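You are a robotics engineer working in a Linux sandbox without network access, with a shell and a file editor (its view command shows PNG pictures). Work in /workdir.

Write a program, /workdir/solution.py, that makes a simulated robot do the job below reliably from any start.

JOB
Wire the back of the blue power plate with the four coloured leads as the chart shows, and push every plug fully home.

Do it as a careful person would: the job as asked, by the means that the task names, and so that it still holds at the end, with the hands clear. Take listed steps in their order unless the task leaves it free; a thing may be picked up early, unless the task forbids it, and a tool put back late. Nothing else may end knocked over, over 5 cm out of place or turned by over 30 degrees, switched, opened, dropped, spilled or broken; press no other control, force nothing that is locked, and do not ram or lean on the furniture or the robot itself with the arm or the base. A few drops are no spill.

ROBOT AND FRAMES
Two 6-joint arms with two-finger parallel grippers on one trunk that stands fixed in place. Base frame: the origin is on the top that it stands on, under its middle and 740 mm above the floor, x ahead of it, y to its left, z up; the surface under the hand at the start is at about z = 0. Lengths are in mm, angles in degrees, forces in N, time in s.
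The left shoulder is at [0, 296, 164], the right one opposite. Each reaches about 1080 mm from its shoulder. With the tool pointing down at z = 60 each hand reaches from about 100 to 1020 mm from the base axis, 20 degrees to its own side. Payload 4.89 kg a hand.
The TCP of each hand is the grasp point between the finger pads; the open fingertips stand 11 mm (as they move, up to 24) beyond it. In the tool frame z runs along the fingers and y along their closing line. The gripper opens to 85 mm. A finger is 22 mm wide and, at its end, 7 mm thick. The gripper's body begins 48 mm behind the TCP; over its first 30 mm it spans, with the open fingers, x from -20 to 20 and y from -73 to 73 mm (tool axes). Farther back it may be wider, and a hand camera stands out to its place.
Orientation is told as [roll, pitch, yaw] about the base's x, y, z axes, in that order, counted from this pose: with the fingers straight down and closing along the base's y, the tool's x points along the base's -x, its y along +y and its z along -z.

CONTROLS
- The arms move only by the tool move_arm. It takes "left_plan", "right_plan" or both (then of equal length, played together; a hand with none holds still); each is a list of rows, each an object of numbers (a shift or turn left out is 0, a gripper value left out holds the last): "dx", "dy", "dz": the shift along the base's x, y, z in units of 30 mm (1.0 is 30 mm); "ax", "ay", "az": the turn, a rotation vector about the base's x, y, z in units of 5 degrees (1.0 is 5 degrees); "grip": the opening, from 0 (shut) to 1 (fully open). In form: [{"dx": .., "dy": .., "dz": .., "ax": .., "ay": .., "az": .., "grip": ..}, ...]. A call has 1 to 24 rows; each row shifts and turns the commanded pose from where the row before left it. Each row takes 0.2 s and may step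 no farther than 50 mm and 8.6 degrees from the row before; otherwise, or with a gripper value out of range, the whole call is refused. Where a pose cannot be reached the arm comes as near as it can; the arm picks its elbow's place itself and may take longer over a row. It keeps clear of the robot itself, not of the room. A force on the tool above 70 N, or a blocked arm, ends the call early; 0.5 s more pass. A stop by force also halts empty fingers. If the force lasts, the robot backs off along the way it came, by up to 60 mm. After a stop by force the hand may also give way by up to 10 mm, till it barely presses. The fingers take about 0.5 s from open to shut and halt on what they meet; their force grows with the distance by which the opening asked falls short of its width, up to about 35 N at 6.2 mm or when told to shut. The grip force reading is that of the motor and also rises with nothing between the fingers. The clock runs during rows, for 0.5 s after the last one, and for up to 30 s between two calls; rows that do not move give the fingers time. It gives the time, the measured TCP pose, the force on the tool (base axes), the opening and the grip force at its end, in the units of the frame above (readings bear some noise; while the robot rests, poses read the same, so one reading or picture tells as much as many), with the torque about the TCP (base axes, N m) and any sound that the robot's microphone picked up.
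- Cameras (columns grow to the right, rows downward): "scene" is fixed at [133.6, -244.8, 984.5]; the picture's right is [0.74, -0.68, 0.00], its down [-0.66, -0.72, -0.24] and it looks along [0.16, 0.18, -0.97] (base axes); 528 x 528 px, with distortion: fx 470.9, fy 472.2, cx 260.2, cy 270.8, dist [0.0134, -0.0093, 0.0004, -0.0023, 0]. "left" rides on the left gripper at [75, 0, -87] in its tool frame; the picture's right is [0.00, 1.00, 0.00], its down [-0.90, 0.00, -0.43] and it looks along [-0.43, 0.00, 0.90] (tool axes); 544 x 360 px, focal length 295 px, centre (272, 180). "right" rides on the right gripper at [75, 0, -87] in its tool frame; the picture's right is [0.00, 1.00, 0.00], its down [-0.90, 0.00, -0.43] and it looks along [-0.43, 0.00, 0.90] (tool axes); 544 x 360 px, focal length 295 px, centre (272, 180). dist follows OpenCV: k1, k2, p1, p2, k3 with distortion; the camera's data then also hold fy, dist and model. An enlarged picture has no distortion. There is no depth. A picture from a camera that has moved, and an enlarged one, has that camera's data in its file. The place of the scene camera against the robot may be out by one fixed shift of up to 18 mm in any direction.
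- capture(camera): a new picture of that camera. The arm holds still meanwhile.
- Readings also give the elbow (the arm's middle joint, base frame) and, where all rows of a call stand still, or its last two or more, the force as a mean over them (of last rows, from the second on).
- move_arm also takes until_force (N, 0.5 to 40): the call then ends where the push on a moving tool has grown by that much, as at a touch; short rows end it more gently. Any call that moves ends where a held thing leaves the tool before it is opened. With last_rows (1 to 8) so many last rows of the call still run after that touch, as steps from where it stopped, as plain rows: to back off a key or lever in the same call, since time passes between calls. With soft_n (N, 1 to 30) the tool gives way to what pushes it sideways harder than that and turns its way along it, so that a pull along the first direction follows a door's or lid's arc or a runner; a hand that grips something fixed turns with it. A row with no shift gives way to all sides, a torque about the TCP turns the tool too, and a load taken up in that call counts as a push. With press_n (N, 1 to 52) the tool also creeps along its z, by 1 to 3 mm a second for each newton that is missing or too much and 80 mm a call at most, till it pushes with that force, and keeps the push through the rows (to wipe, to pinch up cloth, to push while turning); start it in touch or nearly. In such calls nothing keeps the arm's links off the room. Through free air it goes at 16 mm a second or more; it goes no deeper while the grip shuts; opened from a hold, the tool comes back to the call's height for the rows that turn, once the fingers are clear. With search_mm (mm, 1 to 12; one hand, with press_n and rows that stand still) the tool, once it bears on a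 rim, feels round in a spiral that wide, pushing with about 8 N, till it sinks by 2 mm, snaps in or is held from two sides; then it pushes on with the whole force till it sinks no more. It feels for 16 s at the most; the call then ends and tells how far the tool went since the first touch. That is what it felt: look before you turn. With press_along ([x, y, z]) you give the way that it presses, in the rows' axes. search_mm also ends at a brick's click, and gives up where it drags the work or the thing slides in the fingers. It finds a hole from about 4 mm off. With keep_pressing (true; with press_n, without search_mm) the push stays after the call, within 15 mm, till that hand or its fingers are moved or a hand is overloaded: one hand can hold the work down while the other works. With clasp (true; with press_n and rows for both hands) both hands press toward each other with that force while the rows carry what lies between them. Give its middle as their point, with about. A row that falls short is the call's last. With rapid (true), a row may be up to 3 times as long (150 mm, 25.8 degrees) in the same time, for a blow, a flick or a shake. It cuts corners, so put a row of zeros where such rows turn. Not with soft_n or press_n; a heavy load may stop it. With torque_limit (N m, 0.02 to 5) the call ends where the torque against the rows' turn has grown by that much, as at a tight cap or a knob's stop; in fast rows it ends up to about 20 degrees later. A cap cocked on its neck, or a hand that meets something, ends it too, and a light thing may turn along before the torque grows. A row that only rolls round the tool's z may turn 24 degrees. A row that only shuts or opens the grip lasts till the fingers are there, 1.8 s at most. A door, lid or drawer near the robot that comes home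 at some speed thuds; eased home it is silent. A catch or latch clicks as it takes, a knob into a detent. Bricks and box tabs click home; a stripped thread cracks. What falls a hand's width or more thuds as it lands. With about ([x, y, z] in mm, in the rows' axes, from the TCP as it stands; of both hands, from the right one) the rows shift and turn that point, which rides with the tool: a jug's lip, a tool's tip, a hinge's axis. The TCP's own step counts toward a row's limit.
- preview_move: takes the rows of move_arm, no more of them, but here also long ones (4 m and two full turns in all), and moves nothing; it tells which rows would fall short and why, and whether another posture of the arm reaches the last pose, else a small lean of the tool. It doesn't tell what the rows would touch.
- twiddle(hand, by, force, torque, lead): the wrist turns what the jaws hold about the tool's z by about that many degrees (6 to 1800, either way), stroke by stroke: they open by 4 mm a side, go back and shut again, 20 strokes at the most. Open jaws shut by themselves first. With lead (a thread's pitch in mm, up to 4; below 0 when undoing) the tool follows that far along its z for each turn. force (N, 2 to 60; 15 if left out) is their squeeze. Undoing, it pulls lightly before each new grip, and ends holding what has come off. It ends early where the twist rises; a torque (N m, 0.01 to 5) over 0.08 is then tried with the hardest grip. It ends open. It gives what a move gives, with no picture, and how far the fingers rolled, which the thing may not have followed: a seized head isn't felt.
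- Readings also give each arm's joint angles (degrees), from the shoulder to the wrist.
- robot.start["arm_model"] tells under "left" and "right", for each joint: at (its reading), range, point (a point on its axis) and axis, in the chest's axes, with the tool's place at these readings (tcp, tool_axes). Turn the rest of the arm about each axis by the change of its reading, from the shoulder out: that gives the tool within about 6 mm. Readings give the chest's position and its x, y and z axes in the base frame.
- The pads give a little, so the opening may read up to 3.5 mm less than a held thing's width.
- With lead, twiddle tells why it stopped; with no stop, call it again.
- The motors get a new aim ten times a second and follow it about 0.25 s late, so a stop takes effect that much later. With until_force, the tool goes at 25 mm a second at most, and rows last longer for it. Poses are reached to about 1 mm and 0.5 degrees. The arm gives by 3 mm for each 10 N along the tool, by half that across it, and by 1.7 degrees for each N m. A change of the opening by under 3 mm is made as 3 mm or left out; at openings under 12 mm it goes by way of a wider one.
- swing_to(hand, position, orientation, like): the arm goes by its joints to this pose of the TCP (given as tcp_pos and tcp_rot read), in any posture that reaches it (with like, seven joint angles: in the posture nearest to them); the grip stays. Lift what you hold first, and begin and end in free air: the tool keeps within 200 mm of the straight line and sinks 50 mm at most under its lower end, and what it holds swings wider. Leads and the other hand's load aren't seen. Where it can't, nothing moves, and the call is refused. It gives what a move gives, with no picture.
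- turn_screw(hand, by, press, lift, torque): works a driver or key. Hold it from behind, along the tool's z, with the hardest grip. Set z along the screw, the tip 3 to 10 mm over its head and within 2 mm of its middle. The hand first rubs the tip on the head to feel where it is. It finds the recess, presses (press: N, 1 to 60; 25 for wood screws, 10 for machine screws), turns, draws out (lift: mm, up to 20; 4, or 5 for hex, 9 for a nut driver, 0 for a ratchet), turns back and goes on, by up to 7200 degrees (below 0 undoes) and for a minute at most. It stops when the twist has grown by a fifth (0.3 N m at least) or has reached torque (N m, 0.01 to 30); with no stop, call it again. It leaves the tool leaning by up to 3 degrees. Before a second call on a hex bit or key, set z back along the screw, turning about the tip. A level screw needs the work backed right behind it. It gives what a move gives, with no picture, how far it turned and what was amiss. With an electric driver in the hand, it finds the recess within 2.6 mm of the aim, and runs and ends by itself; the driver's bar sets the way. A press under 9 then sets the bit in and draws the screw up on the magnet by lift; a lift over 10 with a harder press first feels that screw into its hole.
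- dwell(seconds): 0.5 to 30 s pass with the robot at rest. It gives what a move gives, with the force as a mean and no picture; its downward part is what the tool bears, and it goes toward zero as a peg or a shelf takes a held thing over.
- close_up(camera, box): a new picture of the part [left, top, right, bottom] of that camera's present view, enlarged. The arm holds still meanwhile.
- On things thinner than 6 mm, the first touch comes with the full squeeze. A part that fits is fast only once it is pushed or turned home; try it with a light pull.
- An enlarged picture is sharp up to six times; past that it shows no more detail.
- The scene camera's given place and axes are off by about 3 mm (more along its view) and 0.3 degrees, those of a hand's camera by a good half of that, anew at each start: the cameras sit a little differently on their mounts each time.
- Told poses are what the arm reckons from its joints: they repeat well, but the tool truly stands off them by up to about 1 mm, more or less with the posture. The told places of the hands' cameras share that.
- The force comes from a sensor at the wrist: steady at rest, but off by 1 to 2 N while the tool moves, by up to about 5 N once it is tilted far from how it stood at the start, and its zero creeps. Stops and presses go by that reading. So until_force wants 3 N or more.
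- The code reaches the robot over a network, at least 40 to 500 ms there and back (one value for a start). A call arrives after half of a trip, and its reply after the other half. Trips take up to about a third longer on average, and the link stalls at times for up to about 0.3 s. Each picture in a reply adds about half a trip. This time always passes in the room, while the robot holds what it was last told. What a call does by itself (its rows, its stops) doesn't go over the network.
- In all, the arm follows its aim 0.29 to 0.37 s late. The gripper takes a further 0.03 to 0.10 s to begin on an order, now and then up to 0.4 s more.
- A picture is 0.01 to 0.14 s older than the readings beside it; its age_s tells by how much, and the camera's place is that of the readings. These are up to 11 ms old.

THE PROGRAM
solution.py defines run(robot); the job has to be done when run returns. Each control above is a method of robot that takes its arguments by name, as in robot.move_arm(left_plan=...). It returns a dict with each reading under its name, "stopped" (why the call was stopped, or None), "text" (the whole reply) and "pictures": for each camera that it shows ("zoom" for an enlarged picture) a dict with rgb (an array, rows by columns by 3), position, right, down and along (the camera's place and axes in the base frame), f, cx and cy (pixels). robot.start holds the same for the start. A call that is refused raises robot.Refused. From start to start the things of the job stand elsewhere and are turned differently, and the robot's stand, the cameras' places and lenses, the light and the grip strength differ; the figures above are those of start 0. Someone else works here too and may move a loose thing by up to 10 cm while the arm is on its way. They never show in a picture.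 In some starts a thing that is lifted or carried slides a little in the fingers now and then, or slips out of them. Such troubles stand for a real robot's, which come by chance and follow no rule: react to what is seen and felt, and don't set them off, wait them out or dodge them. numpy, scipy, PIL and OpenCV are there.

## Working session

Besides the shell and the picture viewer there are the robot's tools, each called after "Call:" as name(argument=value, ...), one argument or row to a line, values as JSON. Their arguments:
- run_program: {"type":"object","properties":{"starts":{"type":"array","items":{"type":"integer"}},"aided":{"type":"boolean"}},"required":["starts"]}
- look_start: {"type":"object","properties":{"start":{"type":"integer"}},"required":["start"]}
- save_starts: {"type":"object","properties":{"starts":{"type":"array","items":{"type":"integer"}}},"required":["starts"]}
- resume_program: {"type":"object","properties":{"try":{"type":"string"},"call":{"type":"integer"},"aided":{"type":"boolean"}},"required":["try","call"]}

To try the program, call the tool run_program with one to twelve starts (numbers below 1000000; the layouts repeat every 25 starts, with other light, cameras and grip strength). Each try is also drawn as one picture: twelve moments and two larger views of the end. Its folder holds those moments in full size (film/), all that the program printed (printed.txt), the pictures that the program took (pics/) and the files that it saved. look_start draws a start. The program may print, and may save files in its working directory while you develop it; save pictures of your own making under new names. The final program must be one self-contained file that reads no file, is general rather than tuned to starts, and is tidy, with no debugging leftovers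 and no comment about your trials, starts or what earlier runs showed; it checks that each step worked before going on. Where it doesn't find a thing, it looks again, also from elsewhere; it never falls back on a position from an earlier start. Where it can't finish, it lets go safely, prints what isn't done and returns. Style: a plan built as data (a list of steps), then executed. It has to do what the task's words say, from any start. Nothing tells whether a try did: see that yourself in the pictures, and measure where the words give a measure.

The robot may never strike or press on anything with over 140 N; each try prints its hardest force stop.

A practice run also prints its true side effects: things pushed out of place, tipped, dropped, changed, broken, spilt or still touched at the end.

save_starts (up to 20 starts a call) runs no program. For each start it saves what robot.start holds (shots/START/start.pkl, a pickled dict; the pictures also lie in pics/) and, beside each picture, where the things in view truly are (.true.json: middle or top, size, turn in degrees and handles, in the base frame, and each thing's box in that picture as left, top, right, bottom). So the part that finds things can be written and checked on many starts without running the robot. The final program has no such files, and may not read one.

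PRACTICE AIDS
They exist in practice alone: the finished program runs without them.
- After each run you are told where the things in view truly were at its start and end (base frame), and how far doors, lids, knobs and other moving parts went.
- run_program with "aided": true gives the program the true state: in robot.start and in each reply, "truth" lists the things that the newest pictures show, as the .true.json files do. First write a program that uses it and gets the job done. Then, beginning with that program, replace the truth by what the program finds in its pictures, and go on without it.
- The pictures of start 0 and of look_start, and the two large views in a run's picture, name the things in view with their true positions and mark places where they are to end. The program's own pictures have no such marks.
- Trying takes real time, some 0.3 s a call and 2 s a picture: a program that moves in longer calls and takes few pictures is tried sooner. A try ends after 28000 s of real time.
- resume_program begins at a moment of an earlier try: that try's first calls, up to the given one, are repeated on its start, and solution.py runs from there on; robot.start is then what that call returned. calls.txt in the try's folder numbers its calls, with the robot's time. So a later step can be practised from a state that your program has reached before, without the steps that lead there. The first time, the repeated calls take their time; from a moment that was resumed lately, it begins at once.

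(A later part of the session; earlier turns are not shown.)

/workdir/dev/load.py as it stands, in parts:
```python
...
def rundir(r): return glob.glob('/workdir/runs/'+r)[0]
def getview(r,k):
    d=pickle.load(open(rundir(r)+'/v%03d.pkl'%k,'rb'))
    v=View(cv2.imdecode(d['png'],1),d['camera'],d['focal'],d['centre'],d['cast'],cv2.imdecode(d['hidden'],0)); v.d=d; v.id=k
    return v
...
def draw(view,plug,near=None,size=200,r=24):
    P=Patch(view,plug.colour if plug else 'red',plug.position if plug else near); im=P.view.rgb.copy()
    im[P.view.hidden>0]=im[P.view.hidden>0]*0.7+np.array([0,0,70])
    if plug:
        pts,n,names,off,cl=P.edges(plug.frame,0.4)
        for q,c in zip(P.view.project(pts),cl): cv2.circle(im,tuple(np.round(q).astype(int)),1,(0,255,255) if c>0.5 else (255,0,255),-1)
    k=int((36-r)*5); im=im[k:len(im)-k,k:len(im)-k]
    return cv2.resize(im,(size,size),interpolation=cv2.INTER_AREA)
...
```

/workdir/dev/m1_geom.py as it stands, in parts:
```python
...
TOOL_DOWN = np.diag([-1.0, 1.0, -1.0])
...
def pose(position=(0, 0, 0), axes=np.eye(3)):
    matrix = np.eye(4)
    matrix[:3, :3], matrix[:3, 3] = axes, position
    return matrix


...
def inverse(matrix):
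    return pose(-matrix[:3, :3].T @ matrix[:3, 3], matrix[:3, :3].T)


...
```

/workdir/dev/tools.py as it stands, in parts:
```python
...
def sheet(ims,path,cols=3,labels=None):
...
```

```bash
cd /workdir/dev && cat top.py show.py un2.py un3.py load.py; cat m5_hand.py | sed -n 1,175p
```

```text
from load import *
# top.py RUN[:call] ... : the plate from above at the last (or given) inspection, rectified
def inspections(r):
    out=[];L=open(rundir(r)+'/log.txt').read().split('\n'); want=False
    for l in L:
        m=re.match(r' *[\d.]+ c(\d+) w\d+ +(.*)',l)
        if not m: continue
        if m[2].startswith(('STEP connect','STEP look')): want=int(m[1])
        elif want and m[2].startswith('view'): out.append((want,int(m[2].split()[1]))); want=False
    return out
if __name__=='__main__':
  ims=[];labs=[]
  for a in sys.argv[1:]:
   r,*c=a.split(':')
   for d in sorted(glob.glob('/workdir/runs/'+r)):
    r=d.split('/')[-1]; I=inspections(r); plate=pickle.load(open(d+'/bench.pkl','rb'))[0]
    for cc,k in (I[-1:] if not c else I if c[0]=='all' else [min(I,key=lambda i:abs(i[0]-int(x))) for x in c[0].split(',')]):
        v=getview(r,k); im=v.flatten(v.rgb,plate,np.arange(-170,170,.85),np.arange(115,-115,-.85),50).transpose(1,0,2)
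        ims.append(np.ascontiguousarray(im.astype(np.uint8))); labs.append(r.split('start')[1]+'/c%d'%cc)
  sheet(ims,'../v/a.png',min(4,len(ims)),labs)
from load import *
r=sys.argv[1]; ids=[]
for a in sys.argv[2:]:
    ids+=list(range(int(a.split('-')[0]),int(a.split('-')[-1])+1))
import os
ids=[k for k in ids if os.path.exists(rundir(r)+'/v%03d.pkl'%k)]
ims=[shown(getview(r,k)) for k in ids]; cols=3 if len(ims)<=9 else 4 if len(ims)<=20 else 6
f=3/cols
sheet([cv2.resize(i,None,fx=f,fy=f,interpolation=cv2.INTER_AREA) for i in ims],'/workdir/v/a.png',cols,ids)
from un import *
L=list(looks(sys.argv[1]))
for l in L:
    l['res']=cord_under([getview(l['r'],k) for k in l['ids']],l['seat'],l['plug'])
pickle.dump(L,open('/tmp/looks.pkl','wb'))
for f in (True,False): print(np.histogram([l['res'][0] for l in L if l['first']==f],[-9,0.05,.1,.15,.2,.25,.3,.4,.5,.6,.7,.8,1.1])[0])
from un import *
L=sorted([l for l in pickle.load(open('/tmp/looks.pkl','rb')) if eval(sys.argv[1],dict(l=l,s=l['res'][0]))],key=lambda l:-l['res'][0]); ims=[];labs=[]
L=[L[k] for k in np.unique(np.linspace(0,len(L)-1,15).astype(int))]
for l in L:
    for j in range(3):
        c=crop(getview(l['r'],l['ids'][j%len(l['ids'])]),l['seat'],22); im=c.rgb.copy(); s,col,sh=l['res']
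        cv2.circle(im,tuple(c.project(apply(l['seat'],(9,0,0))+sh).round().astype(int)),2,(255,0,255),-1); ims.append(im); labs.append(['%s/%d'%(l['r'][-3:],l['ids'][0]),'%.2f %s'%(s,col[0]),'r%.0f z%.0f'%(np.hypot(*sh[:2]),sh[2])][j])
sheet(ims,'../v/a.png',9,labs)
import glob,pickle,time,sys,json
for _f in sorted(glob.glob('/workdir/dev/m[0-9]*_*.py')): exec(compile(open(_f).read(),_f,'exec'))
from tools import sheet,pic
np.set_printoptions(precision=2,suppress=True,linewidth=200)
def note(*a): print(*[round(float(x), 2) if isinstance(x, (float, np.floating)) else x for x in a])
def trace_move(*a): pass
def trace_view(*a): pass
def trace_plug(*a): pass
def dump(*a): pass
def trace_under(*a): pass
def rundir(r): return glob.glob('/workdir/runs/'+r)[0]
def getview(r,k):
    d=pickle.load(open(rundir(r)+'/v%03d.pkl'%k,'rb'))
    v=View(cv2.imdecode(d['png'],1),d['camera'],d['focal'],d['centre'],d['cast'],cv2.imdecode(d['hidden'],0)); v.d=d; v.id=k
    return v
def shown(v):
    im=v.rgb.copy(); im[v.hidden>0]=im[v.hidden>0]*0.7+np.array([0,0,70]); return im
def tcp_of(st,h): return pose(st[h+'_tcp_pos'],Rotation.from_euler('xyz',st[h+'_tcp_rot'],degrees=True).as_matrix()@TOOL_DOWN)
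def oldview(f,cast=None):
    p,o=pic(f); st=o['st']; h=min(HANDS,key=lambda h:distance(st[h+'_tcp_pos'],p['position']))
    if cast is None: cast=np.median(chroma_of(p['rgb'][:220]).reshape(-1,2),0)-WOOD_CHROMA
    v=View(p['rgb'],camera_of(p),p['f'],(p['cx']-.5,p['cy']-.5),cast)
    for (low, high), side in itertools.product(finger_boxes(st[h+'_opening']), (-1, 1)):
        v.paint(v.hidden, apply(tcp_of(st,h), box_corners(low - 0.7, high + 0.7) * [1, side, 1]))
    v.hand=h; v.o=o
    return v
def draw(view,plug,near=None,size=200,r=24):
    P=Patch(view,plug.colour if plug else 'red',plug.position if plug else near); im=P.view.rgb.copy()
    im[P.view.hidden>0]=im[P.view.hidden>0]*0.7+np.array([0,0,70])
    if plug:
        pts,n,names,off,cl=P.edges(plug.frame,0.4)
        for q,c in zip(P.view.project(pts),cl): cv2.circle(im,tuple(np.round(q).astype(int)),1,(0,255,255) if c>0.5 else (255,0,255),-1)
    k=int((36-r)*5); im=im[k:len(im)-k,k:len(im)-k]
    return cv2.resize(im,(size,size),interpolation=cv2.INTER_AREA)
_t=open('/workdir/dev/dev_trace.py').read()
for _n,_e in (('def trace_choice','def _snapshot'),('def restore','def skip_step')): exec(_t[_t.index(_n):_t.index(_e)])
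def getjob(r,c):
    d=pickle.load(open(rundir(r)+'/state%s.pkl'%c,'rb'))
    class R: start={**pickle.load(open('/workdir/shots/0/start.pkl','rb')),**d['readings'],'arm_model':d['model']}
    J=Job(R); restore(J,d); return J
import re
def job_at(r,c):
    """job with the hands where they stood after call c"""
    ks=[int(re.findall(r'state(\d+)',f)[0]) for f in glob.glob(rundir(r)+'/state*.pkl')]; J=getjob(r,max(k for k in ks if k<=c))
    for l in open(rundir(r)+'/log.txt'):
        m=re.match(r' *[\d.]+ c(\d+) w\d+ +mv (\w) \d+ (?:\{.*?\})? (\[.*?\]) (\[.*?\]) F.* o ([\d.]+)',l)
        if m and int(m[1])<=c:
            h=J.hands[m[2]=='r']; h.readings[h.name+'_tcp_pos']=eval(m[3]); h.readings[h.name+'_tcp_rot']=eval(m[4]); h.readings[h.name+'_opening']=float(m[5]); h.aim=h.tcp
            j=h.arm.joints(h.aim)
            if j is not None: h.readings[h.name+'_joint angles']=np.insert(j,2,0)
    J.mind_plugs(); return J


# ---------------------------------------------------------------- hands

OPEN = 85.0
FIELD_CORNER, FIELD_SIZE = (-105, -125, -175), (260, 251, 240)      # a box that holds the whole hand, in its tool frame


class Setback(Exception):
    """A step did not work out."""


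def finger_reach(opening):
    """How far the fingertips stand beyond the TCP."""
    return 24.0 - 57.0 + np.sqrt(57.0 ** 2 - (opening / 2 - 5.6) ** 2)


def finger_boxes(opening):
    """Boxes around the finger on the tool's +y side, from the pad back to the palm."""
    tip, gap = finger_reach(opening), opening / 2
    return np.array([[(-11, gap, tip - 38), (11, gap + 7.3, tip)],
                     [(-8, gap + 6, tip - 40), (8, gap + 13.5, tip - 6)],
                     [(-14, gap - 2, tip - 50), (14, gap + 26, tip - 37)],
                     [(-15, gap - 2, tip - 64), (15, gap + 38, tip - 47)],
                     [(-19, min(gap, 12), -90), (19, 62, -39 if opening < 45 else -46)],
                     [(-19, min(gap, 12), -90), (19, 74, -52)]])


@functools.cache
def hand_boxes(opening):
    """Boxes around the whole hand in the tool frame, with room to spare that grows away from the fingertips."""
    finger = finger_boxes(opening) + np.multiply.outer((0.8, 1.2, 3, 3, 4, 4), [[-1], [1]])
    behind = [[(-64, -23, -135), (-30, 23, -73)], [(-40, -40, -130), (40, 40, -75)],
              [(35, -29, -132), (80, 29, -79)], [(80, -29, -125), (114, 29, -68)]]
    return np.vstack([finger, np.sort(finger * [1, -1, 1], axis=1), behind])


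@functools.cache
def hand_skin(opening):
    return np.vstack([box_skin(low, high, 8 if high[2] > -30 else 12) for low, high in hand_boxes(opening)])


@functools.cache
def hand_field(opening):
    """The gap to the hand, up to 40 mm, at each mm of a box in its tool frame."""
    field = np.full(FIELD_SIZE, 40, np.int8)
    for box in hand_boxes(opening):
        x, y, z = (np.clip(np.maximum(low - np.arange(size), np.arange(size) - high), -40, 40).round().astype(np.int8)
                   for low, high, size in zip(*(box - FIELD_CORNER), FIELD_SIZE))
        np.minimum(field, np.maximum.outer(np.maximum.outer(x, y), z), out=field)
    return field


def gap_to_hand(tcp, opening, points):
    """How close these points come to a hand at this pose."""
    cells = np.rint(apply(inverse(tcp), points) - FIELD_CORNER).astype(int)
    return float(hand_field(round(opening)).take(np.ravel_multi_index(cells.T, FIELD_SIZE, mode="clip")).min())


def depths_in_hand(tcp, opening, points):
    """How deep each point lies in or between the fingers at this pose, and how far back from their tips."""
    x, y, z = apply(inverse(tcp), points).T
    back = finger_reach(opening) - z
    return np.min([back, np.interp(back, (37, 47, 95, 100), (11, 19, 20, 42)) - np.abs(x),
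                   opening / 2 + np.interp(back, (0, 6, 36, 38, 75), (7, 13, 14, 27, 63)) - np.abs(y)], axis=0), back


def cord_price(tcp, opening, cords):
    """A price for the cord points that lie against or between the fingers at this pose."""
    depth, back = depths_in_hand(tcp, opening, cords)
    return float(ramp(depth, -2.5, 3) @ np.interp(back, (10, 35), (0.4, 0.7)))


class Hand:
    """One arm with its gripper and camera. All hands share one dict of the latest readings."""

    def __init__(self, robot, name, readings):
        self.robot, self.name, self.readings = robot, name, readings
        self.arm = Arm(readings["arm_model"][name], np.array(readings["chest position"]))
        self.offset = np.eye(4)         # takes the poses that this arm tells into the frame that both share
        self.trim = np.eye(4)           # how the camera truly sits on its mount
        self.cast = np.zeros(2)
        self.partner = None
        self.aim = self.tcp
        self.lens = readings["pictures"][name]
        self.mount = inverse(self.tcp) @ camera_of(self.lens)

    @property
    def tcp(self):
        axes = Rotation.from_euler("xyz", self.readings[self.name + "_tcp_rot"], degrees=True).as_matrix()
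        return self.offset @ pose(self.readings[self.name + "_tcp_pos"], axes @ TOOL_DOWN)

    @property
    def joints(self):
        return np.delete(self.readings[self.name + "_joint angles"], 2)

    @property
    def opening(self):
        return self.readings[self.name + "_opening"]

    @property
    def holding(self):
        return self.opening > 0.5

    def rows(self, poses):
        return [dict(zip(("dx", "dy", "dz", "ax", "ay", "az"),
                         map(float, np.concatenate([(end[:3, 3] - start[:3, 3]) / 30, turn_between(start, end) / 5]))))
                for start, end in zip([self.aim] + poses, poses)]

    def send(self, rows, **options):
        reply = self.robot.move_arm(**{self.name + "_plan": rows}, **options)
        self.readings.update(reply)
        trace_move(self, rows, options, reply)  #D
        return reply

    def follow(self, path, pace=1.0, opening=None, **options):
        """Move through the poses of a path. Returns whether the hand got to its end."""
        steps = subdivide([self.aim] + path, 47 * pace, 8.2 * pace) + [path[-1]]
        if pace > 1:
            options["rapid"] = True
        for first in range(0, len(steps), 24):
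            poses = steps[first:first + 24]
            rows = self.rows(poses)
            if opening is not None:
                rows[0]["grip"] = opening / OPEN
            stopped = self.send(rows, **options)["stopped"]
            if stopped or distance(self.tcp[:3, 3], poses[-1][:3, 3]) > 6 * max(pace, 1):
                self.aim = self.tcp
                return False
            self.aim = poses[-1]
        return True

    def creep(self, target, force):
        """Move gently and exactly to a pose close by, unless the push on the tool grows by this force."""
        for _ in range(2):
            if not self.follow([target @ inverse(self.tcp) @ self.aim], 0.2, until_force=force):
                return False
            if distance(apply(self.tcp, 30 * UP), apply(target, 30 * UP)) < 0.6:
                break
        return True

    def press(self, force, **options):
        """Push straight down. Returns the robot's account of what it felt."""
        reply = self.send([{"dz": 0}] * 5, press_n=force, press_along=[0, 0, -1], **options)
        self.aim = self.tcp
        return reply["text"]

    def can_reach(self, path):
        """Ask the robot itself whether the arm can go along a path."""
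        picks = np.unique(np.linspace(len(path) - 1, 0, 24).round().astype(int))
        try:
            reply = self.robot.preview_move(**{self.name + "_plan": self.rows([path[k] for k in picks])})
        except self.robot.Refused:
            return False
        if "every row is in reach" not in reply["text"]: note("PREVIEW", reply["text"])  #D
        return "every row is in reach" in reply["text"]

    def grip(self, opening):
        self.send([{"grip": opening / OPEN}])
        return self.opening

    def picture(self, point=None, width=None):
        """A view from the hand's camera, enlarged to so many mm around a point if one is given."""
        if point is None:
            shot = self.robot.capture(camera=self.name)["pictures"][self.name]
        else:
            whole = View(self.lens["rgb"], self.tcp @ self.mount @ self.trim, self.lens["f"], (self.lens["cx"], self.lens["cy"]))
            size = np.array(whole.hidden.shape[::-1], float)
            half = size / 2 * np.clip(width * whole.scale(point) / size[1], 1 / 6, 1)
            middle = np.clip(whole.project(point), half, size - half)
            box = [float(edge) for edge in (*(middle - half), *(middle + half))]
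            shot = self.robot.close_up(camera=self.name, box=box)["pictures"]["zoom"]
        camera = self.offset @ camera_of(shot) @ self.trim
        view = View(shot["rgb"], camera, shot["f"], (shot["cx"] - 0.5, shot["cy"] - 0.5), self.cast)
        for (low, high), side in itertools.product(finger_boxes(self.opening), (-1, 1)):
```

View /workdir/runs/021_start110/film.png

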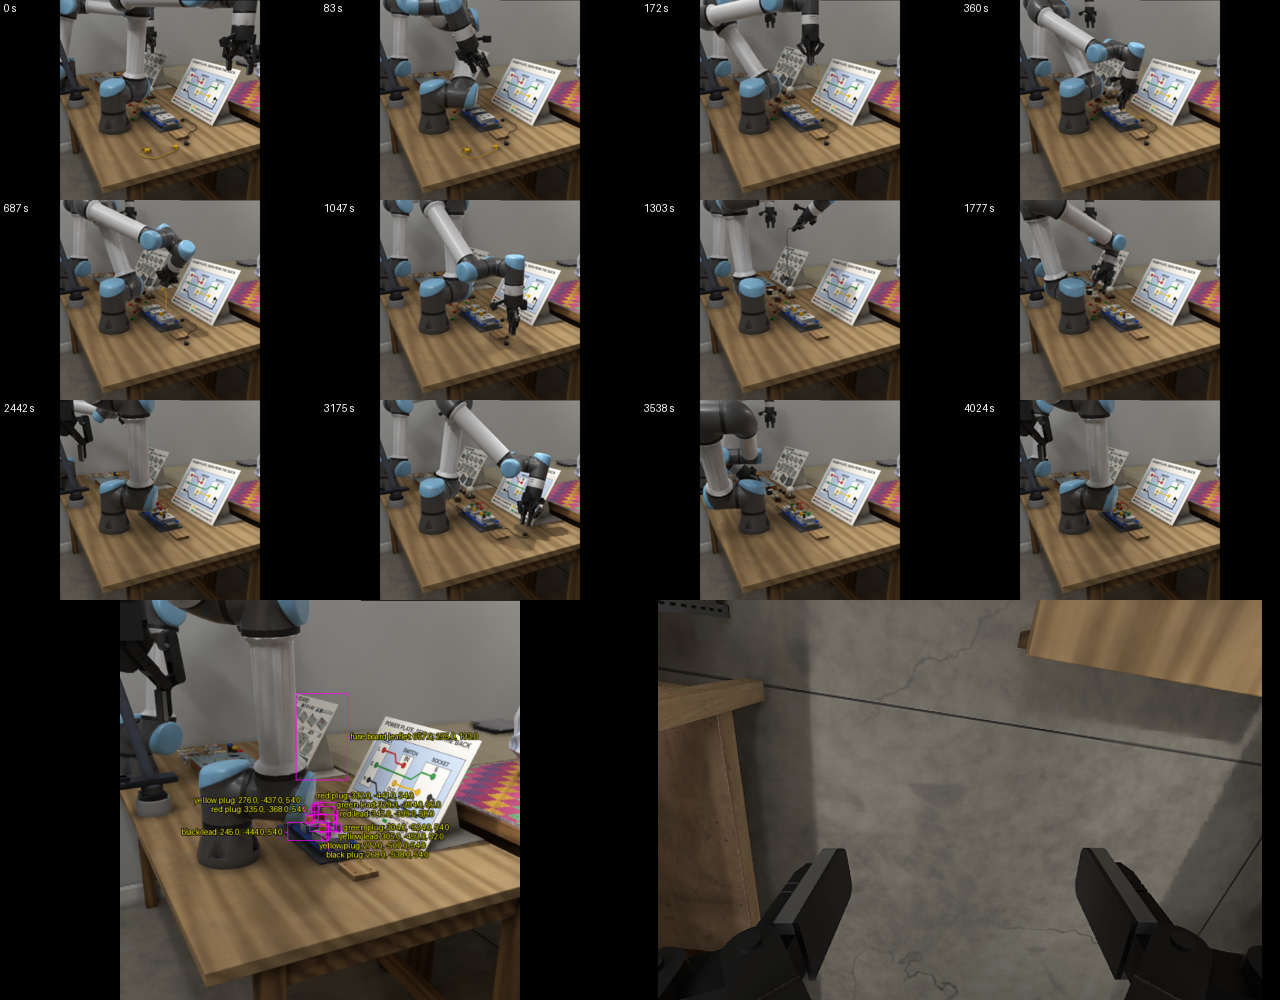

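```bash
cd /workdir/dev && cat > q.py <<'E'
from load import *
for r in sorted(glob.glob('/workdir/runs/021*')):
    r=r.split('/')[-1]; P=pickle.load(open(rundir(r)+'/plugs.pkl','rb'))
    last={}; giver=None; L=open(rundir(r)+'/log.txt').read().split('\n'); cord=False
    fr={(p[0],p[1][0]):p[3] for p in P if p[1]}
    for l in L:
        m=re.match(r' *[\d.]+ c(\d+) w\d+ +mv (\w) \d+ (?:\{.*?\})? (\[.*?\]) (\[.*?\]) F.* o ([\d.]+)',l)
        if m: last[m[2]]=pose(eval(m[3]),Rotation.from_euler('xyz',eval(m[4]),degrees=True).as_matrix()@TOOL_DOWN); continue
        m=re.match(r' *[\d.]+ c(\d+) w\d+ +(.*)',l)
        if not m: continue
        t=m[2]
        if t.startswith('STEP'): step=t
        if t.startswith('choice'): giver=t[7]; cord='cord' in t and 'LAY' not in t; 
        if cord and t.startswith('before grip'): bg=fr[('before grip',int(re.findall(r'\d+',t)[0]))]
        if cord and t.startswith(('pinched','held')):
            f=bg if t[0]=='p' else fr[('held',int(re.findall(r'\d+',t)[0]))]; T=last[giver]; h=inverse(T)@f
            if t[0]=='p': print(r[-3:],step[13:],t.split()[-1])
            print('    c%s pin_w'%m[1],f[:3,0].round(1),'boot_w',f[:3,1].round(1),'toolz',T[:3,2].round(1),'pin_h',h[:3,0].round(1),'boot_h',h[:3,1].round(1),'at',h[:3,3].round())
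E
python3 q.py | cut -c1-190
```

```text
103 plug 1 of the black lead 1.9
    c339 pin_w [ 0.1 -1.   0. ] boot_w [ 1.   0.1 -0. ] toolz [-0.3  0.  -1. ] pin_h [-0.3 -1.  -0.1] boot_h [-0.9  0.3 -0.2] at [25. -3. 28.]
    c346 pin_w [-0.1 -0.4 -0.9] boot_w [ 1.  -0.  -0.1] toolz [-0.3  0.7 -0.6] pin_h [-0.2 -0.9  0.3] boot_h [-0.9  0.1 -0.3] at [26. -3. 29.]
103 plug 2 of the green lead 1.9
    c936 pin_w [-1.  -0.3  0. ] boot_w [ 0.3 -0.9 -0.2] toolz [-0.2  0.4 -0.9] pin_h [0.7 0.7 0.1] boot_h [ 0.7 -0.7 -0.2] at [-5. 27. 46.]
    c943 pin_w [-0.7 -0.4 -0.6] boot_w [-0.2 -0.7  0.7] toolz [ 0.7 -0.3 -0.7] pin_h [1.  0.3 0.1] boot_h [ 0.3 -0.9 -0.4] at [ 8. 27. 51.]
104 plug 2 of the yellow lead 2.0
    c266 pin_w [-0.7  0.5 -0.5] boot_w [ 0.6  0.7 -0.2] toolz [ 0.2 -0.2 -1. ] pin_h [-0.2  0.9  0.3] boot_h [-1.  -0.2  0.2] at [54. 10. 22.]
    c273 pin_w [-0.1  0.8  0.6] boot_w [-0.2 -0.6  0.8] toolz [-0.3  0.5 -0.8] pin_h [ 0.5 -0.9 -0.1] boot_h [-0.5 -0.2 -0.8] at [38.  6. 56.]
    c280 pin_w [-1.   0.3  0. ] boot_w [-0.1 -0.4  0.9] toolz [ 0.6 -0.1 -0.8] pin_h [ 0.4 -0.6 -0.6] boot_h [-0.6  0.3 -0.7] at [ 43. -12.  51.]
    c287 pin_w [-1.  -0.2  0.2] boot_w [ 0.3 -0.1  1. ] toolz [ 0.5  0.4 -0.8] pin_h [ 0.7 -0.2 -0.7] boot_h [-0.6  0.4 -0.7] at [ 45. -11.  49.]
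104 plug 2 of the yellow lead 2.0
    c322 pin_w [-0.3 -0.8 -0.6] boot_w [-0.5 -0.3  0.8] toolz [-0.4  0.5 -0.8] pin_h [ 0.3 -0.9  0.2] boot_h [ 0.8  0.1 -0.5] at [-25.  -2.  37.]
    c329 pin_w [0.3 0.3 0.9] boot_w [-0.6 -0.7  0.4] toolz [-0.2  0.6 -0.8] pin_h [-0.6  0.6 -0.6] boot_h [ 0.8  0.2 -0.6] at [-24.  -3.  37.]
    c338 pin_w [-0.5 -0.6  0.6] boot_w [0.6 0.2 0.8] toolz [-0.8  0.6 -0.1] pin_h [-0.1 -1.   0. ] boot_h [ 0.9 -0.1 -0.4] at [-27.  -0.  36.]
    c346 pin_w [-0.6 -0.  -0.8] boot_w [-0.6  0.7  0.5] toolz [ 0.5  0.2 -0.8] pin_h [ 0.4 -0.9  0.3] boot_h [ 0.8  0.1 -0.5] at [-25.  -4.  35.]
108 plug 2 of the red lead 1.4
    c727 pin_w [-0.9  0.1 -0.4] boot_w [-0.1 -1.  -0. ] toolz [ 0.1  0.  -1. ] pin_h [0.9 0.2 0.3] boot_h [ 0.2 -1.  -0. ] at [-29.  34.  19.]
    c734 pin_w [-0.5 -0.5 -0.7] boot_w [-0.6 -0.4  0.7] toolz [ 0.6 -0.2 -0.8] pin_h [ 0.9 -0.3  0.4] boot_h [ 0.2 -0.6 -0.8] at [-26.  19.  44.]
110 plug 2 of the yellow lead 2.0
    c284 pin_w [-0.8  0.6  0. ] boot_w [0.6 0.8 0.1] toolz [-0.4 -0.3 -0.9] pin_h [ 0.9 -0.4  0.2] boot_h [ 0.4  0.7 -0.5] at [  7. -25.  42.]
    c291 pin_w [-0.4 -0.6 -0.7] boot_w [-0.7 -0.3  0.6] toolz [ 0.1  0.7 -0.7] pin_h [ 1.  -0.3  0. ] boot_h [ 0.2  0.7 -0.7] at [ 12. -18.  49.]
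110 plug 1 of the red lead 1.7
    c816 pin_w [ 0.5 -0.9 -0. ] boot_w [ 0.9  0.5 -0.1] toolz [-0.  -0.3 -1. ] pin_h [-0.3 -0.9  0.2] boot_h [-0.9  0.3 -0.1] at [24. -5. 27.]
    c823 pin_w [ 0.6 -0.  -0.8] boot_w [-0.1  1.  -0.1] toolz [-0.5 -0.4 -0.8] pin_h [-0.4 -0.9  0.3] boot_h [-0.9  0.3 -0.2] at [24. -6. 27.]
110 plug 2 of the red lead 1.1
    c883 pin_w [-0.7  0.7 -0. ] boot_w [-0.7 -0.7  0.2] toolz [-0.1 -0.1 -1. ] pin_h [-0.1 -1.   0. ] boot_h [-1.   0.1 -0.1] at [25. -3. 21.]
    c890 pin_w [-0.  -0.3  1. ] boot_w [ 0.7 -0.6 -0.2] toolz [ 0.3  0.8 -0.6] pin_h [ 0.1  0.6 -0.8] boot_h [-1.   0.  -0.2] at [26.  1. 20.]
    c898 pin_w [-0.2 -0.5  0.8] boot_w [-1.   0.2 -0.1] toolz [0.2 1.  0. ] pin_h [ 0.1 -0.9 -0.5] boot_h [-1.  -0.1 -0.1] at [25. -1. 20.]
    c906 pin_w [-0.3 -0.7  0.6] boot_w [ 0.9 -0.5 -0.1] toolz [ 0.3  0.9 -0.2] pin_h [ 0.1  0.4 -0.9] boot_h [-1.   0.1 -0.1] at [25.  0. 20.]
110 plug 1 of the green lead 2.0
    c1075 pin_w [-0.8 -0.6 -0. ] boot_w [ 0.6 -0.8 -0. ] toolz [-0.   0.2 -1. ] pin_h [-0.5 -0.9 -0.1] boot_h [-0.8  0.5 -0.2] at [ 22. -10.  27.]
    c1082 pin_w [-0.   0.2 -1. ] boot_w [-1.  0.  0.] toolz [ 0.4 -0.6 -0.7] pin_h [-0.4 -0.7  0.6] boot_h [-0.9  0.1 -0.4] at [24. -3. 31.]
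    c1089 pin_w [ 0.2  0.2 -1. ] boot_w [-1.   0.1 -0.1] toolz [ 0.5 -0.4 -0.7] pin_h [-0.5 -0.5  0.7] boot_h [-0.9  0.1 -0.5] at [23. -3. 31.]
114 plug 2 of the yellow lead 0.8
    c141 pin_w [-0.8 -0.2 -0.6] boot_w [-0.3  0.9  0.2] toolz [-0.1 -0.4 -0.9] pin_h [-0.5  0.6  0.6] boot_h [-0.9 -0.1 -0.5] at [29.  2. 31.]
    c147 pin_w [-0.5 -0.5 -0.7] boot_w [-0.8  0.5  0.2] toolz [ 0.4  0.1 -0.9] pin_h [-0.5  0.8  0.4] boot_h [-0.8 -0.2 -0.5] at [28.  5. 31.]
114 plug 1 of the red lead 1.3
    c509 pin_w [ 0.3  1.  -0. ] boot_w [-1.   0.3 -0. ] toolz [-0.1  0.1 -1. ] pin_h [-0.3 -0.9  0.1] boot_h [-0.9  0.3  0.1] at [31. -8. 16.]
    c516 pin_w [ 0.6 -0.   0.8] boot_w [ 0.7  0.4 -0.6] toolz [-0.6  0.4 -0.7] pin_h [-0.2  0.3 -0.9] boot_h [-1.  -0.1  0.2] at [32.  2. 13.]
    c524 pin_w [-0.5  0.5  0.7] boot_w [-0.6  0.4 -0.7] toolz [ 0.7  0.4 -0.6] pin_h [-0.2 -0.8 -0.5] boot_h [-1.   0.2  0.1] at [32. -4. 14.]
    c532 pin_w [-0.  -0.4  0.9] boot_w [ 0.6 -0.7 -0.3] toolz [ 0.5  0.5 -0.7] pin_h [-0.2  0.4 -0.9] boot_h [-1.  -0.   0.2] at [32.  2. 13.]
114 plug 2 of the red lead 1.9
    c659 pin_w [-0.1 -1.   0. ] boot_w [-1.   0.1  0. ] toolz [ 0.2 -0.  -1. ] pin_h [-0.1 -1.  -0. ] boot_h [ 1.  -0.1 -0.2] at [-25.   0.  25.]
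    c666 pin_w [ 0.  -0.6 -0.8] boot_w [-1.  -0.2  0.1] toolz [ 0.   0.7 -0.7] pin_h [ 0.  -1.   0.1] boot_h [ 1.   0.  -0.2] at [-25.  -2.  26.]
116 plug 1 of the black lead 1.9
    c532 pin_w [-0.9  0.  -0.5] boot_w [0. 1. 0.] toolz [ 0.1 -0.3 -1. ] pin_h [0.4 0.8 0.4] boot_h [-0.8  0.6 -0.3] at [33. -2. 29.]
116 plug 1 of the black lead 1.9
    c582 pin_w [-0.7  0.7 -0.1] boot_w [-0.7 -0.7  0. ] toolz [-0.1  0.3 -1. ] pin_h [0.8 0.5 0.3] boot_h [ 0.6 -0.8 -0.2] at [-1. 31. 46.]
116 plug 2 of the red lead 2.4
    c1014 pin_w [0.8 0.6 0. ] boot_w [-0.6  0.8 -0.1] toolz [ 0.2 -0.2 -1. ] pin_h [ 0.1 -1.   0. ] boot_h [-1.  -0.1 -0.2] at [35.  2. 30.]
    c1021 pin_w [-0.2 -0.1  1. ] boot_w [0.9 0.3 0.2] toolz [-0.4  0.6 -0.7] pin_h [ 0.3  0.7 -0.6] boot_h [-0.9  0.1 -0.3] at [35. -2. 30.]
    c1029 pin_w [ 0.7 -0.6  0.3] boot_w [-0.7 -0.7  0.1] toolz [-0.4  0.9 -0.1] pin_h [ 0.3 -0.3 -0.9] boot_h [-0.9  0.  -0.4] at [37.  1. 29.]
    c1037 pin_w [0.  0.9 0.3] boot_w [ 0.5 -0.3  0.8] toolz [ 0.7  0.2 -0.7] pin_h [0.  1.  0.1] boot_h [-1.   0.  -0.3] at [36.  1. 29.]
116 plug 2 of the red lead 2.4
    c1072 pin_w [-0.9  0.3 -0.4] boot_w [-0.3 -1.  -0. ] toolz [ 0.   0.2 -1. ] pin_h [-0.   0.9  0.4] boot_h [ 1.   0.1 -0.2] at [-33.  -1.  26.]
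    c1079 pin_w [ 0.5 -0.2 -0.9] boot_w [-0.5 -0.9 -0.1] toolz [ 0.6  0.  -0.8] pin_h [0.2 0.  1. ] boot_h [ 1.  -0.  -0.2] at [-31.   2.  27.]
117 plug 2 of the yellow lead 1.5
    c173 pin_w [ 0.7  0.4 -0.6] boot_w [0.  0.8 0.6] toolz [-0.5  0.2 -0.9] pin_h [0.5 0.8 0.2] boot_h [ 0.9 -0.4 -0.3] at [-25.   8.  22.]
    c181 pin_w [-0.1  0.4 -0.9] boot_w [ 0.6 -0.7 -0.4] toolz [ 0.   0.8 -0.5] pin_h [0.4 0.4 0.8] boot_h [ 0.9 -0.1 -0.4] at [-25.   3.  23.]
    c191 pin_w [ 0.3 -0.2 -0.9] boot_w [-0.3 -1.   0.1] toolz [ 0.2  0.3 -0.9] pin_h [ 0.4 -0.2  0.9] boot_h [ 0.9  0.1 -0.4] at [-25.  -1.  24.]
118 plug 2 of the green lead 1.7
    c957 pin_w [ 0.9 -0.5 -0. ] boot_w [-0.5 -0.9 -0.1] toolz [ 0.1  0.3 -0.9] pin_h [-0.1  1.  -0. ] boot_h [-1.  -0.1 -0.3] at [35.  3. 35.]
119 plug 1 of the red lead 2.0
    c625 pin_w [-0.9  0.4  0. ] boot_w [-0.4 -0.9 -0.1] toolz [-0.   0.3 -0.9] pin_h [-0.4 -0.9  0.2] boot_h [-0.9  0.3 -0.2] at [ 51. -10.  37.]
    c631 pin_w [-0.3  0.9  0.3] boot_w [-0.6 -0.4  0.7] toolz [ 0.5 -0.4 -0.8] pin_h [ 0.3 -0.6 -0.7] boot_h [-0.6  0.5 -0.7] at [ 35. -20.  55.]
    c638 pin_w [-0.4  0.9  0.1] boot_w [-0.3 -0.2  0.9] toolz [ 0.5 -0.7 -0.5] pin_h [ 0.4 -0.2 -0.9] boot_h [-0.8  0.5 -0.4] at [ 43. -19.  46.]
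121 plug 1 of the yellow lead 2.0
    c70 pin_w [ 0.1  1.  -0. ] boot_w [-1.   0.1  0. ] toolz [-0.4 -0.3 -0.9] pin_h [-0.5 -0.8 -0.3] boot_h [-0.8  0.4  0.4] at [ 52. -11.  11.]
    c77 pin_w [ 0.6  0.3 -0.7] boot_w [0.5 0.6 0.6] toolz [-0.6  0.5 -0.6] pin_h [-0.9 -0.3  0.3] boot_h [-0.4  0.8 -0.4] at [ 38. -28.  35.]
    c84 pin_w [ 0.6 -0.1 -0.8] boot_w [0.8 0.1 0.6] toolz [-0.6  0.3 -0.8] pin_h [-1.   0.1  0.2] boot_h [-0.2  0.4 -0.9] at [ 31. -14.  54.]
121 plug 2 of the yellow lead 2.0
    c206 pin_w [-0.8  0.4 -0.4] boot_w [0.4 0.9 0. ] toolz [-0.1 -0.  -1. ] pin_h [0.4 0.8 0.4] boot_h [-0.9  0.5 -0.1] at [30. -8. 18.]
    c212 pin_w [-0.6  0.4 -0.7] boot_w [0.4 0.9 0.1] toolz [ 0.4 -0.4 -0.8] pin_h [-0.   1.   0.1] boot_h [-1.  -0.  -0.2] at [31.  2. 19.]
122 plug 2 of the yellow lead 2.0
    c195 pin_w [-0.4 -0.9 -0.1] boot_w [ 0.9 -0.4 -0. ] toolz [-0.3  0.1 -0.9] pin_h [ 0.1 -1.   0.2] boot_h [-0.9 -0.1 -0.3] at [20.  2. 28.]
    c201 pin_w [-0.2 -0.   1. ] boot_w [0.9 0.4 0.2] toolz [-0.6  0.6 -0.6] pin_h [ 0.3  0.8 -0.5] boot_h [-0.9  0.1 -0.4] at [20. -0. 27.]
    c209 pin_w [0.3 0.1 0.9] boot_w [-0.4 -0.9  0.2] toolz [-0.8  0.6 -0.2] pin_h [ 0.2 -0.9 -0.3] boot_h [-0.9 -0.1 -0.3] at [20.  0. 27.]
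    c217 pin_w [0.2 0.3 0.9] boot_w [ 0.1 -0.9  0.3] toolz [ 0.6  0.2 -0.8] pin_h [ 0.3  0.8 -0.5] boot_h [-0.9  0.1 -0.4] at [20.  0. 27.]
122 plug 2 of the green lead 1.5
    c1095 pin_w [0.4 0.9 0.1] boot_w [-0.1 -0.   1. ] toolz [ 0.3 -0.2 -0.9] pin_h [ 0.8  0.6 -0.1] boot_h [-0.3  0.2 -0.9] at [26.  2. 38.]
    c1101 pin_w [-0.4  0.9 -0.2] boot_w [0.1 0.3 1. ] toolz [-0.3 -0.8 -0.6] pin_h [ 0.9 -0.1 -0.5] boot_h [-0.4 -0.4 -0.8] at [29. 11. 35.]
122 plug 2 of the yellow lead 3.5
    c1409 pin_w [ 0.  1. -0.] boot_w [0. 0. 1.] toolz [ 0.2 -0.1 -1. ] pin_h [ 0.6  0.8 -0.1] boot_h [-0.2  0.  -1. ] at [43. 15. 31.]
```

```bash
cd /workdir/dev && cat > q.py <<'E'
from load import *
ims=[];labs=[]
for r,ks in (('021_start110',(328,331)),('021_start114',(165,168)),('021_start116',(346,349)),('021_start122',None)):
    P=[p for p in pickle.load(open(rundir(r)+'/plugs.pkl','rb')) if p[0]=='held']
    if ks is None: ks=[p[1][0] for p in P if p[2]=='yellow' and p[3][2,0]>.8][:2]
    for p in P:
        if p[1][0] in ks:
            for k in p[1]:
                class Q: colour=p[2]; frame=p[3]; position=p[3][:3,3]
                ims.append(draw(getview(r,k),Q,size=220,r=28)); labs.append('%s/%d'%(r[-3:],k))
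sheet(ims,'../v/a.png',6,labs)
E
python3 q.py; sed -n 45,193p m4_plug.py
```

```text
class Patch:
    """The part of a picture around a plug, prepared for matching the plug's outline."""

    SCALE = 5.0

    def __init__(self, view, colour, point, strictness=0.85):
        self.strictness = strictness        # how much an edge must have the plug's colour on its inner side alone
        self.view = view.crop(point, 36, self.SCALE)
        self.mask, self.brass = self.view.mask(colour), cv2.dilate(self.view.mask("brass"), disk(2))
        self.tone = np.log(self.view.rgb.astype(np.float32) + 25)
        self.hidden = self.view.hidden.astype(np.float32)

    def outline(self, frame):
        """Points on the visible outline with their outward normals in the picture and their part's name."""
        hulls = {}
        for name, points in PARTS.items():
            points = apply(frame, points)
            pixels = self.view.project(points)
            order = cv2.convexHull(pixels.astype(np.float32), returnPoints=False)[:, 0]
            edges = np.roll(pixels[order], -1, axis=0) - pixels[order]
            hulls[name] = points[order], pixels[order], edges, unit(edges[:, ::-1] * [1, -1])
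        found = []
        for name in ("body", "boot", "pin"):
            corners, _, edges, normals = hulls[name]
            run = np.concatenate([[0], np.cumsum(np.linalg.norm(edges, axis=1))])
            along = np.interp(np.arange(2, run[-1], self.SCALE), run, np.arange(len(run)))
            edge, part = along.astype(int), (along % 1)[:, None]
            points = corners[edge] * (1 - part) + corners[(edge + 1) % len(corners)] * part
            pixels = self.view.project(points)
            free = self.view.sample(self.hidden, pixels + 2 * normals[edge], 1.0) < 0.1
            for other, (_, their_pixels, _, their_normals) in hulls.items():
                if other != name:
                    free &= (pixels @ their_normals.T - (their_pixels * their_normals).sum(axis=1)).max(axis=1) > 1.5
            found.append((points[free], normals[edge][free], np.full(free.sum(), name, "U4")))
        return [np.concatenate(column) for column in zip(*found)]

    def edges(self, frame, span):
        """For each outline point, how far along its normal the best edge lies (pixels) and how clear it is."""
        points, normals, names = self.outline(frame)
        if not len(points):
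            return points, normals, names, np.zeros(0), np.zeros(0)
        half = max(2, int(round(span * self.SCALE)))
        steps = np.arange(-half - 4, half + 5)
        pixels = self.view.project(points)[:, None] + steps[None, :, None] * normals[:, None]
        aside = 1.5 * normals[:, None, ::-1] * [1, -1]
        tone = (self.view.sample(self.tone, pixels + aside) + self.view.sample(self.tone, pixels - aside)) / 2
        mask = self.view.sample(self.mask, pixels)
        step = np.linalg.norm(tone[:, 4:-2] - tone[:, 2:-4], axis=2)
        sided = (1 - self.strictness * (1 - mask[:, :-6])) * (1 - 0.6 * self.strictness * mask[:, 6:])
        brass = self.view.sample(self.brass, pixels[:, :-6] - 5 * normals[:, None])
        sided = np.where((names == "pin")[:, None], 1 - self.strictness * (1 - brass), sided)
        step[self.view.sample(self.hidden, pixels, 1.0)[:, 3:-3] > 0.1] = 0.0
        strength = np.sqrt(step) * sided
        weighed = strength * np.exp(-0.5 * (steps[3:-3] / (1.2 * half)) ** 2)
        best, rows = 1 + weighed[:, 1:-1].argmax(axis=1), np.arange(len(points))
        before, peak, after = (strength[rows, best + k] for k in (-1, 0, 1))
        offset = steps[3:-3][best] + np.clip(0.5 * (after - before) / np.maximum(2 * peak - before - after, 1e-3), -0.5, 0.5)
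        return points, normals, names, offset, ramp(step[rows, best], 0.04, 0.2) * sided[rows, best]


def refine_plug(patches, colour, frame, spans, stiffness=(0.03, 3.0)):
    """Gauss-Newton fit of the outline to the edges, held weakly (per mm, per radian) to where it began.

    Each picture may also slide a little, since the cameras' places are not known exactly.
    """
    start, slides = frame, np.zeros((len(patches), 3))
    hold = np.concatenate([np.repeat(stiffness, 3), np.full(slides.size, 4.0 if len(patches) > 1 else 400.0)])
    damping = np.concatenate([np.repeat([0.3, 20.0], 3), np.zeros(slides.size)])
    for span in spans:
        matrix = np.diag(hold + span * damping)
        vector = hold * np.concatenate([start[:3, 3] - frame[:3, 3], np.radians(turn_between(frame, start)), -slides.ravel()])
        for k, patch in enumerate(patches):
            points, normals, _, offset, clear = patch.edges(shifted(frame, slides[k]), span)
            camera = patch.view.camera
            local = (points - camera[:3, 3]) @ camera[:3, :3]
            push = np.column_stack([normals, -(normals * local[:, :2]).sum(axis=1) / local[:, 2]]) @ camera[:3, :3].T
            slope = np.zeros((len(points), len(hold)))
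            slope[:, :3] = slope[:, 6 + 3 * k:9 + 3 * k] = push
            slope[:, 3:6] = np.cross(points - frame[:3, 3], push)
            error = offset / patch.SCALE
            weight = clear / (1 + (error / (0.1 + 0.3 * span)) ** 2)
            matrix, vector = matrix + slope.T @ (slope * weight[:, None]), vector + slope.T @ (weight * error)
        change = np.linalg.solve(matrix, vector)
        frame = pose(frame[:3, 3] + change[:3], turn(np.degrees(change[3:6])) @ frame[:3, :3])
        slides = slides + change[6:].reshape(-1, 3)
    return judge_plug(patches, colour, frame, slides)


def judge_plug(patches, colour, frame, slides):
    edges = [patch.edges(shifted(frame, slide), 0.4) for patch, slide in zip(patches, slides)]
    names, clear = (np.concatenate([e[k] for e in edges]) for k in (2, 4))
    shown = {}
    for name, usual in (("body", 20), ("boot", 9), ("pin", 19)):
        count = (names == name).sum()
        missing = max(0, usual * len(patches) - count)
        shown[name] = (clear[names == name].sum() + 0.25 * missing) / (count + missing)
    inner = apply(frame, np.vstack([box_corners(-BODY * k, BODY * k) for k in (0.35, 0.75)]))
    seen = np.concatenate([p.view.sample(p.mask, p.view.project(inner))[p.view.shows(inner)] for p in patches])
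    shown["colour"] = seen.sum() / (len(seen) + 0.5)
    return Plug(colour, frame, shown)


def track_plug(views, colour, frame, stiffness=(0.03, 3.0)):
    """The plug's pose, where it is known to within a few mm."""
    patches = [Patch(view, colour, frame[:3, 3], 0.3) for view in views]
    fits = [refine_plug(patches, colour, frame, spans + (1.2, 0.8, 0.5, 0.5), stiffness) for spans in ((), (4, 3, 2))]
    return fits[1] if fits[1].score > fits[0].score + 0.05 else fits[0]


def guess_plug(views, colour, near):
    """For the likeliest two places near a point, poses whose silhouettes cover much of a plug's colour."""
    views = [view.crop(near, 36, 1.25) for view in views]
    masks = [np.where(view.hidden, 0.4, view.mask(colour)).astype(np.float32) for view in views]
    masks = [0.2 * mask + 0.8 * cv2.morphologyEx(mask, cv2.MORPH_CLOSE, disk(3)) for mask in masks]

    def overlap(frame):
        total = 0.0
        for view, mask in zip(views, masks):
            shape = view.paint(np.zeros_like(view.hidden), apply(frame, np.vstack([PARTS["boot"], PARTS["cord"]])), 2)
            total += (view.paint(shape, apply(frame, PARTS["body"])) * (mask - 0.5)).sum()
        return total

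    places = near + lattice(range(-16, 17), range(-16, 17), range(-24, 25, 2)).reshape(33, -1, 3)
    blobs = [cv2.GaussianBlur(mask, (0, 0), 5) - 0.6 * cv2.GaussianBlur(mask, (0, 0), 12) for mask in masks]
    fill = np.mean([view.sample(blob, view.project(places)) for view, blob in zip(views, blobs)], axis=0) * (places[..., 2] > 4)
    for _ in range(2):
        if fill.max() > 0.25:
            middle, starts = places.reshape(-1, 3)[fill.argmax()], []
            fill *= np.linalg.norm((places - middle) * (1, 1, 0.5), axis=2) > 11
            for turns, most in ((FLAT_TURNS, 4), (ANY_TURNS, 16)):
                for frame in sorted((pose(middle, axes) for axes in turns), key=overlap, reverse=True):
                    if len(starts) < most and all(np.trace(frame[:3, :3].T @ other[:3, :3]) < 2.6 for other in starts):
                        starts.append(frame)
            yield starts


def fit_plug(views, colour, near, plain_views):
    """The pose of the plug near a point, whichever way it is turned; None if nothing is there."""
    fits = []
    for starts in guess_plug(plain_views, colour, near):
        patches = [Patch(view, colour, starts[0][:3, 3]) for view in views]
        rough = sorted((refine_plug(patches, colour, frame, (3, 2, 1.5, 1, 0.7)) for frame in starts), key=lambda plug: -plug.score)
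        frames, found = [plug.frame for plug in rough[:4]], []
        for changes in (NUDGES[0], LOOKALIKE_TURNS, *NUDGES[1:], ()):
            found += [refine_plug(patches, colour, frame, (2, 1.5, 1.2, 0.8, 0.5, 0.5)) for frame in frames]
            best = max(found, key=lambda plug: plug.score)
            frames = [best.frame @ change for change in changes]
        fits.append(best)
    return max(fits, key=lambda plug: plug.score, default=None)
```

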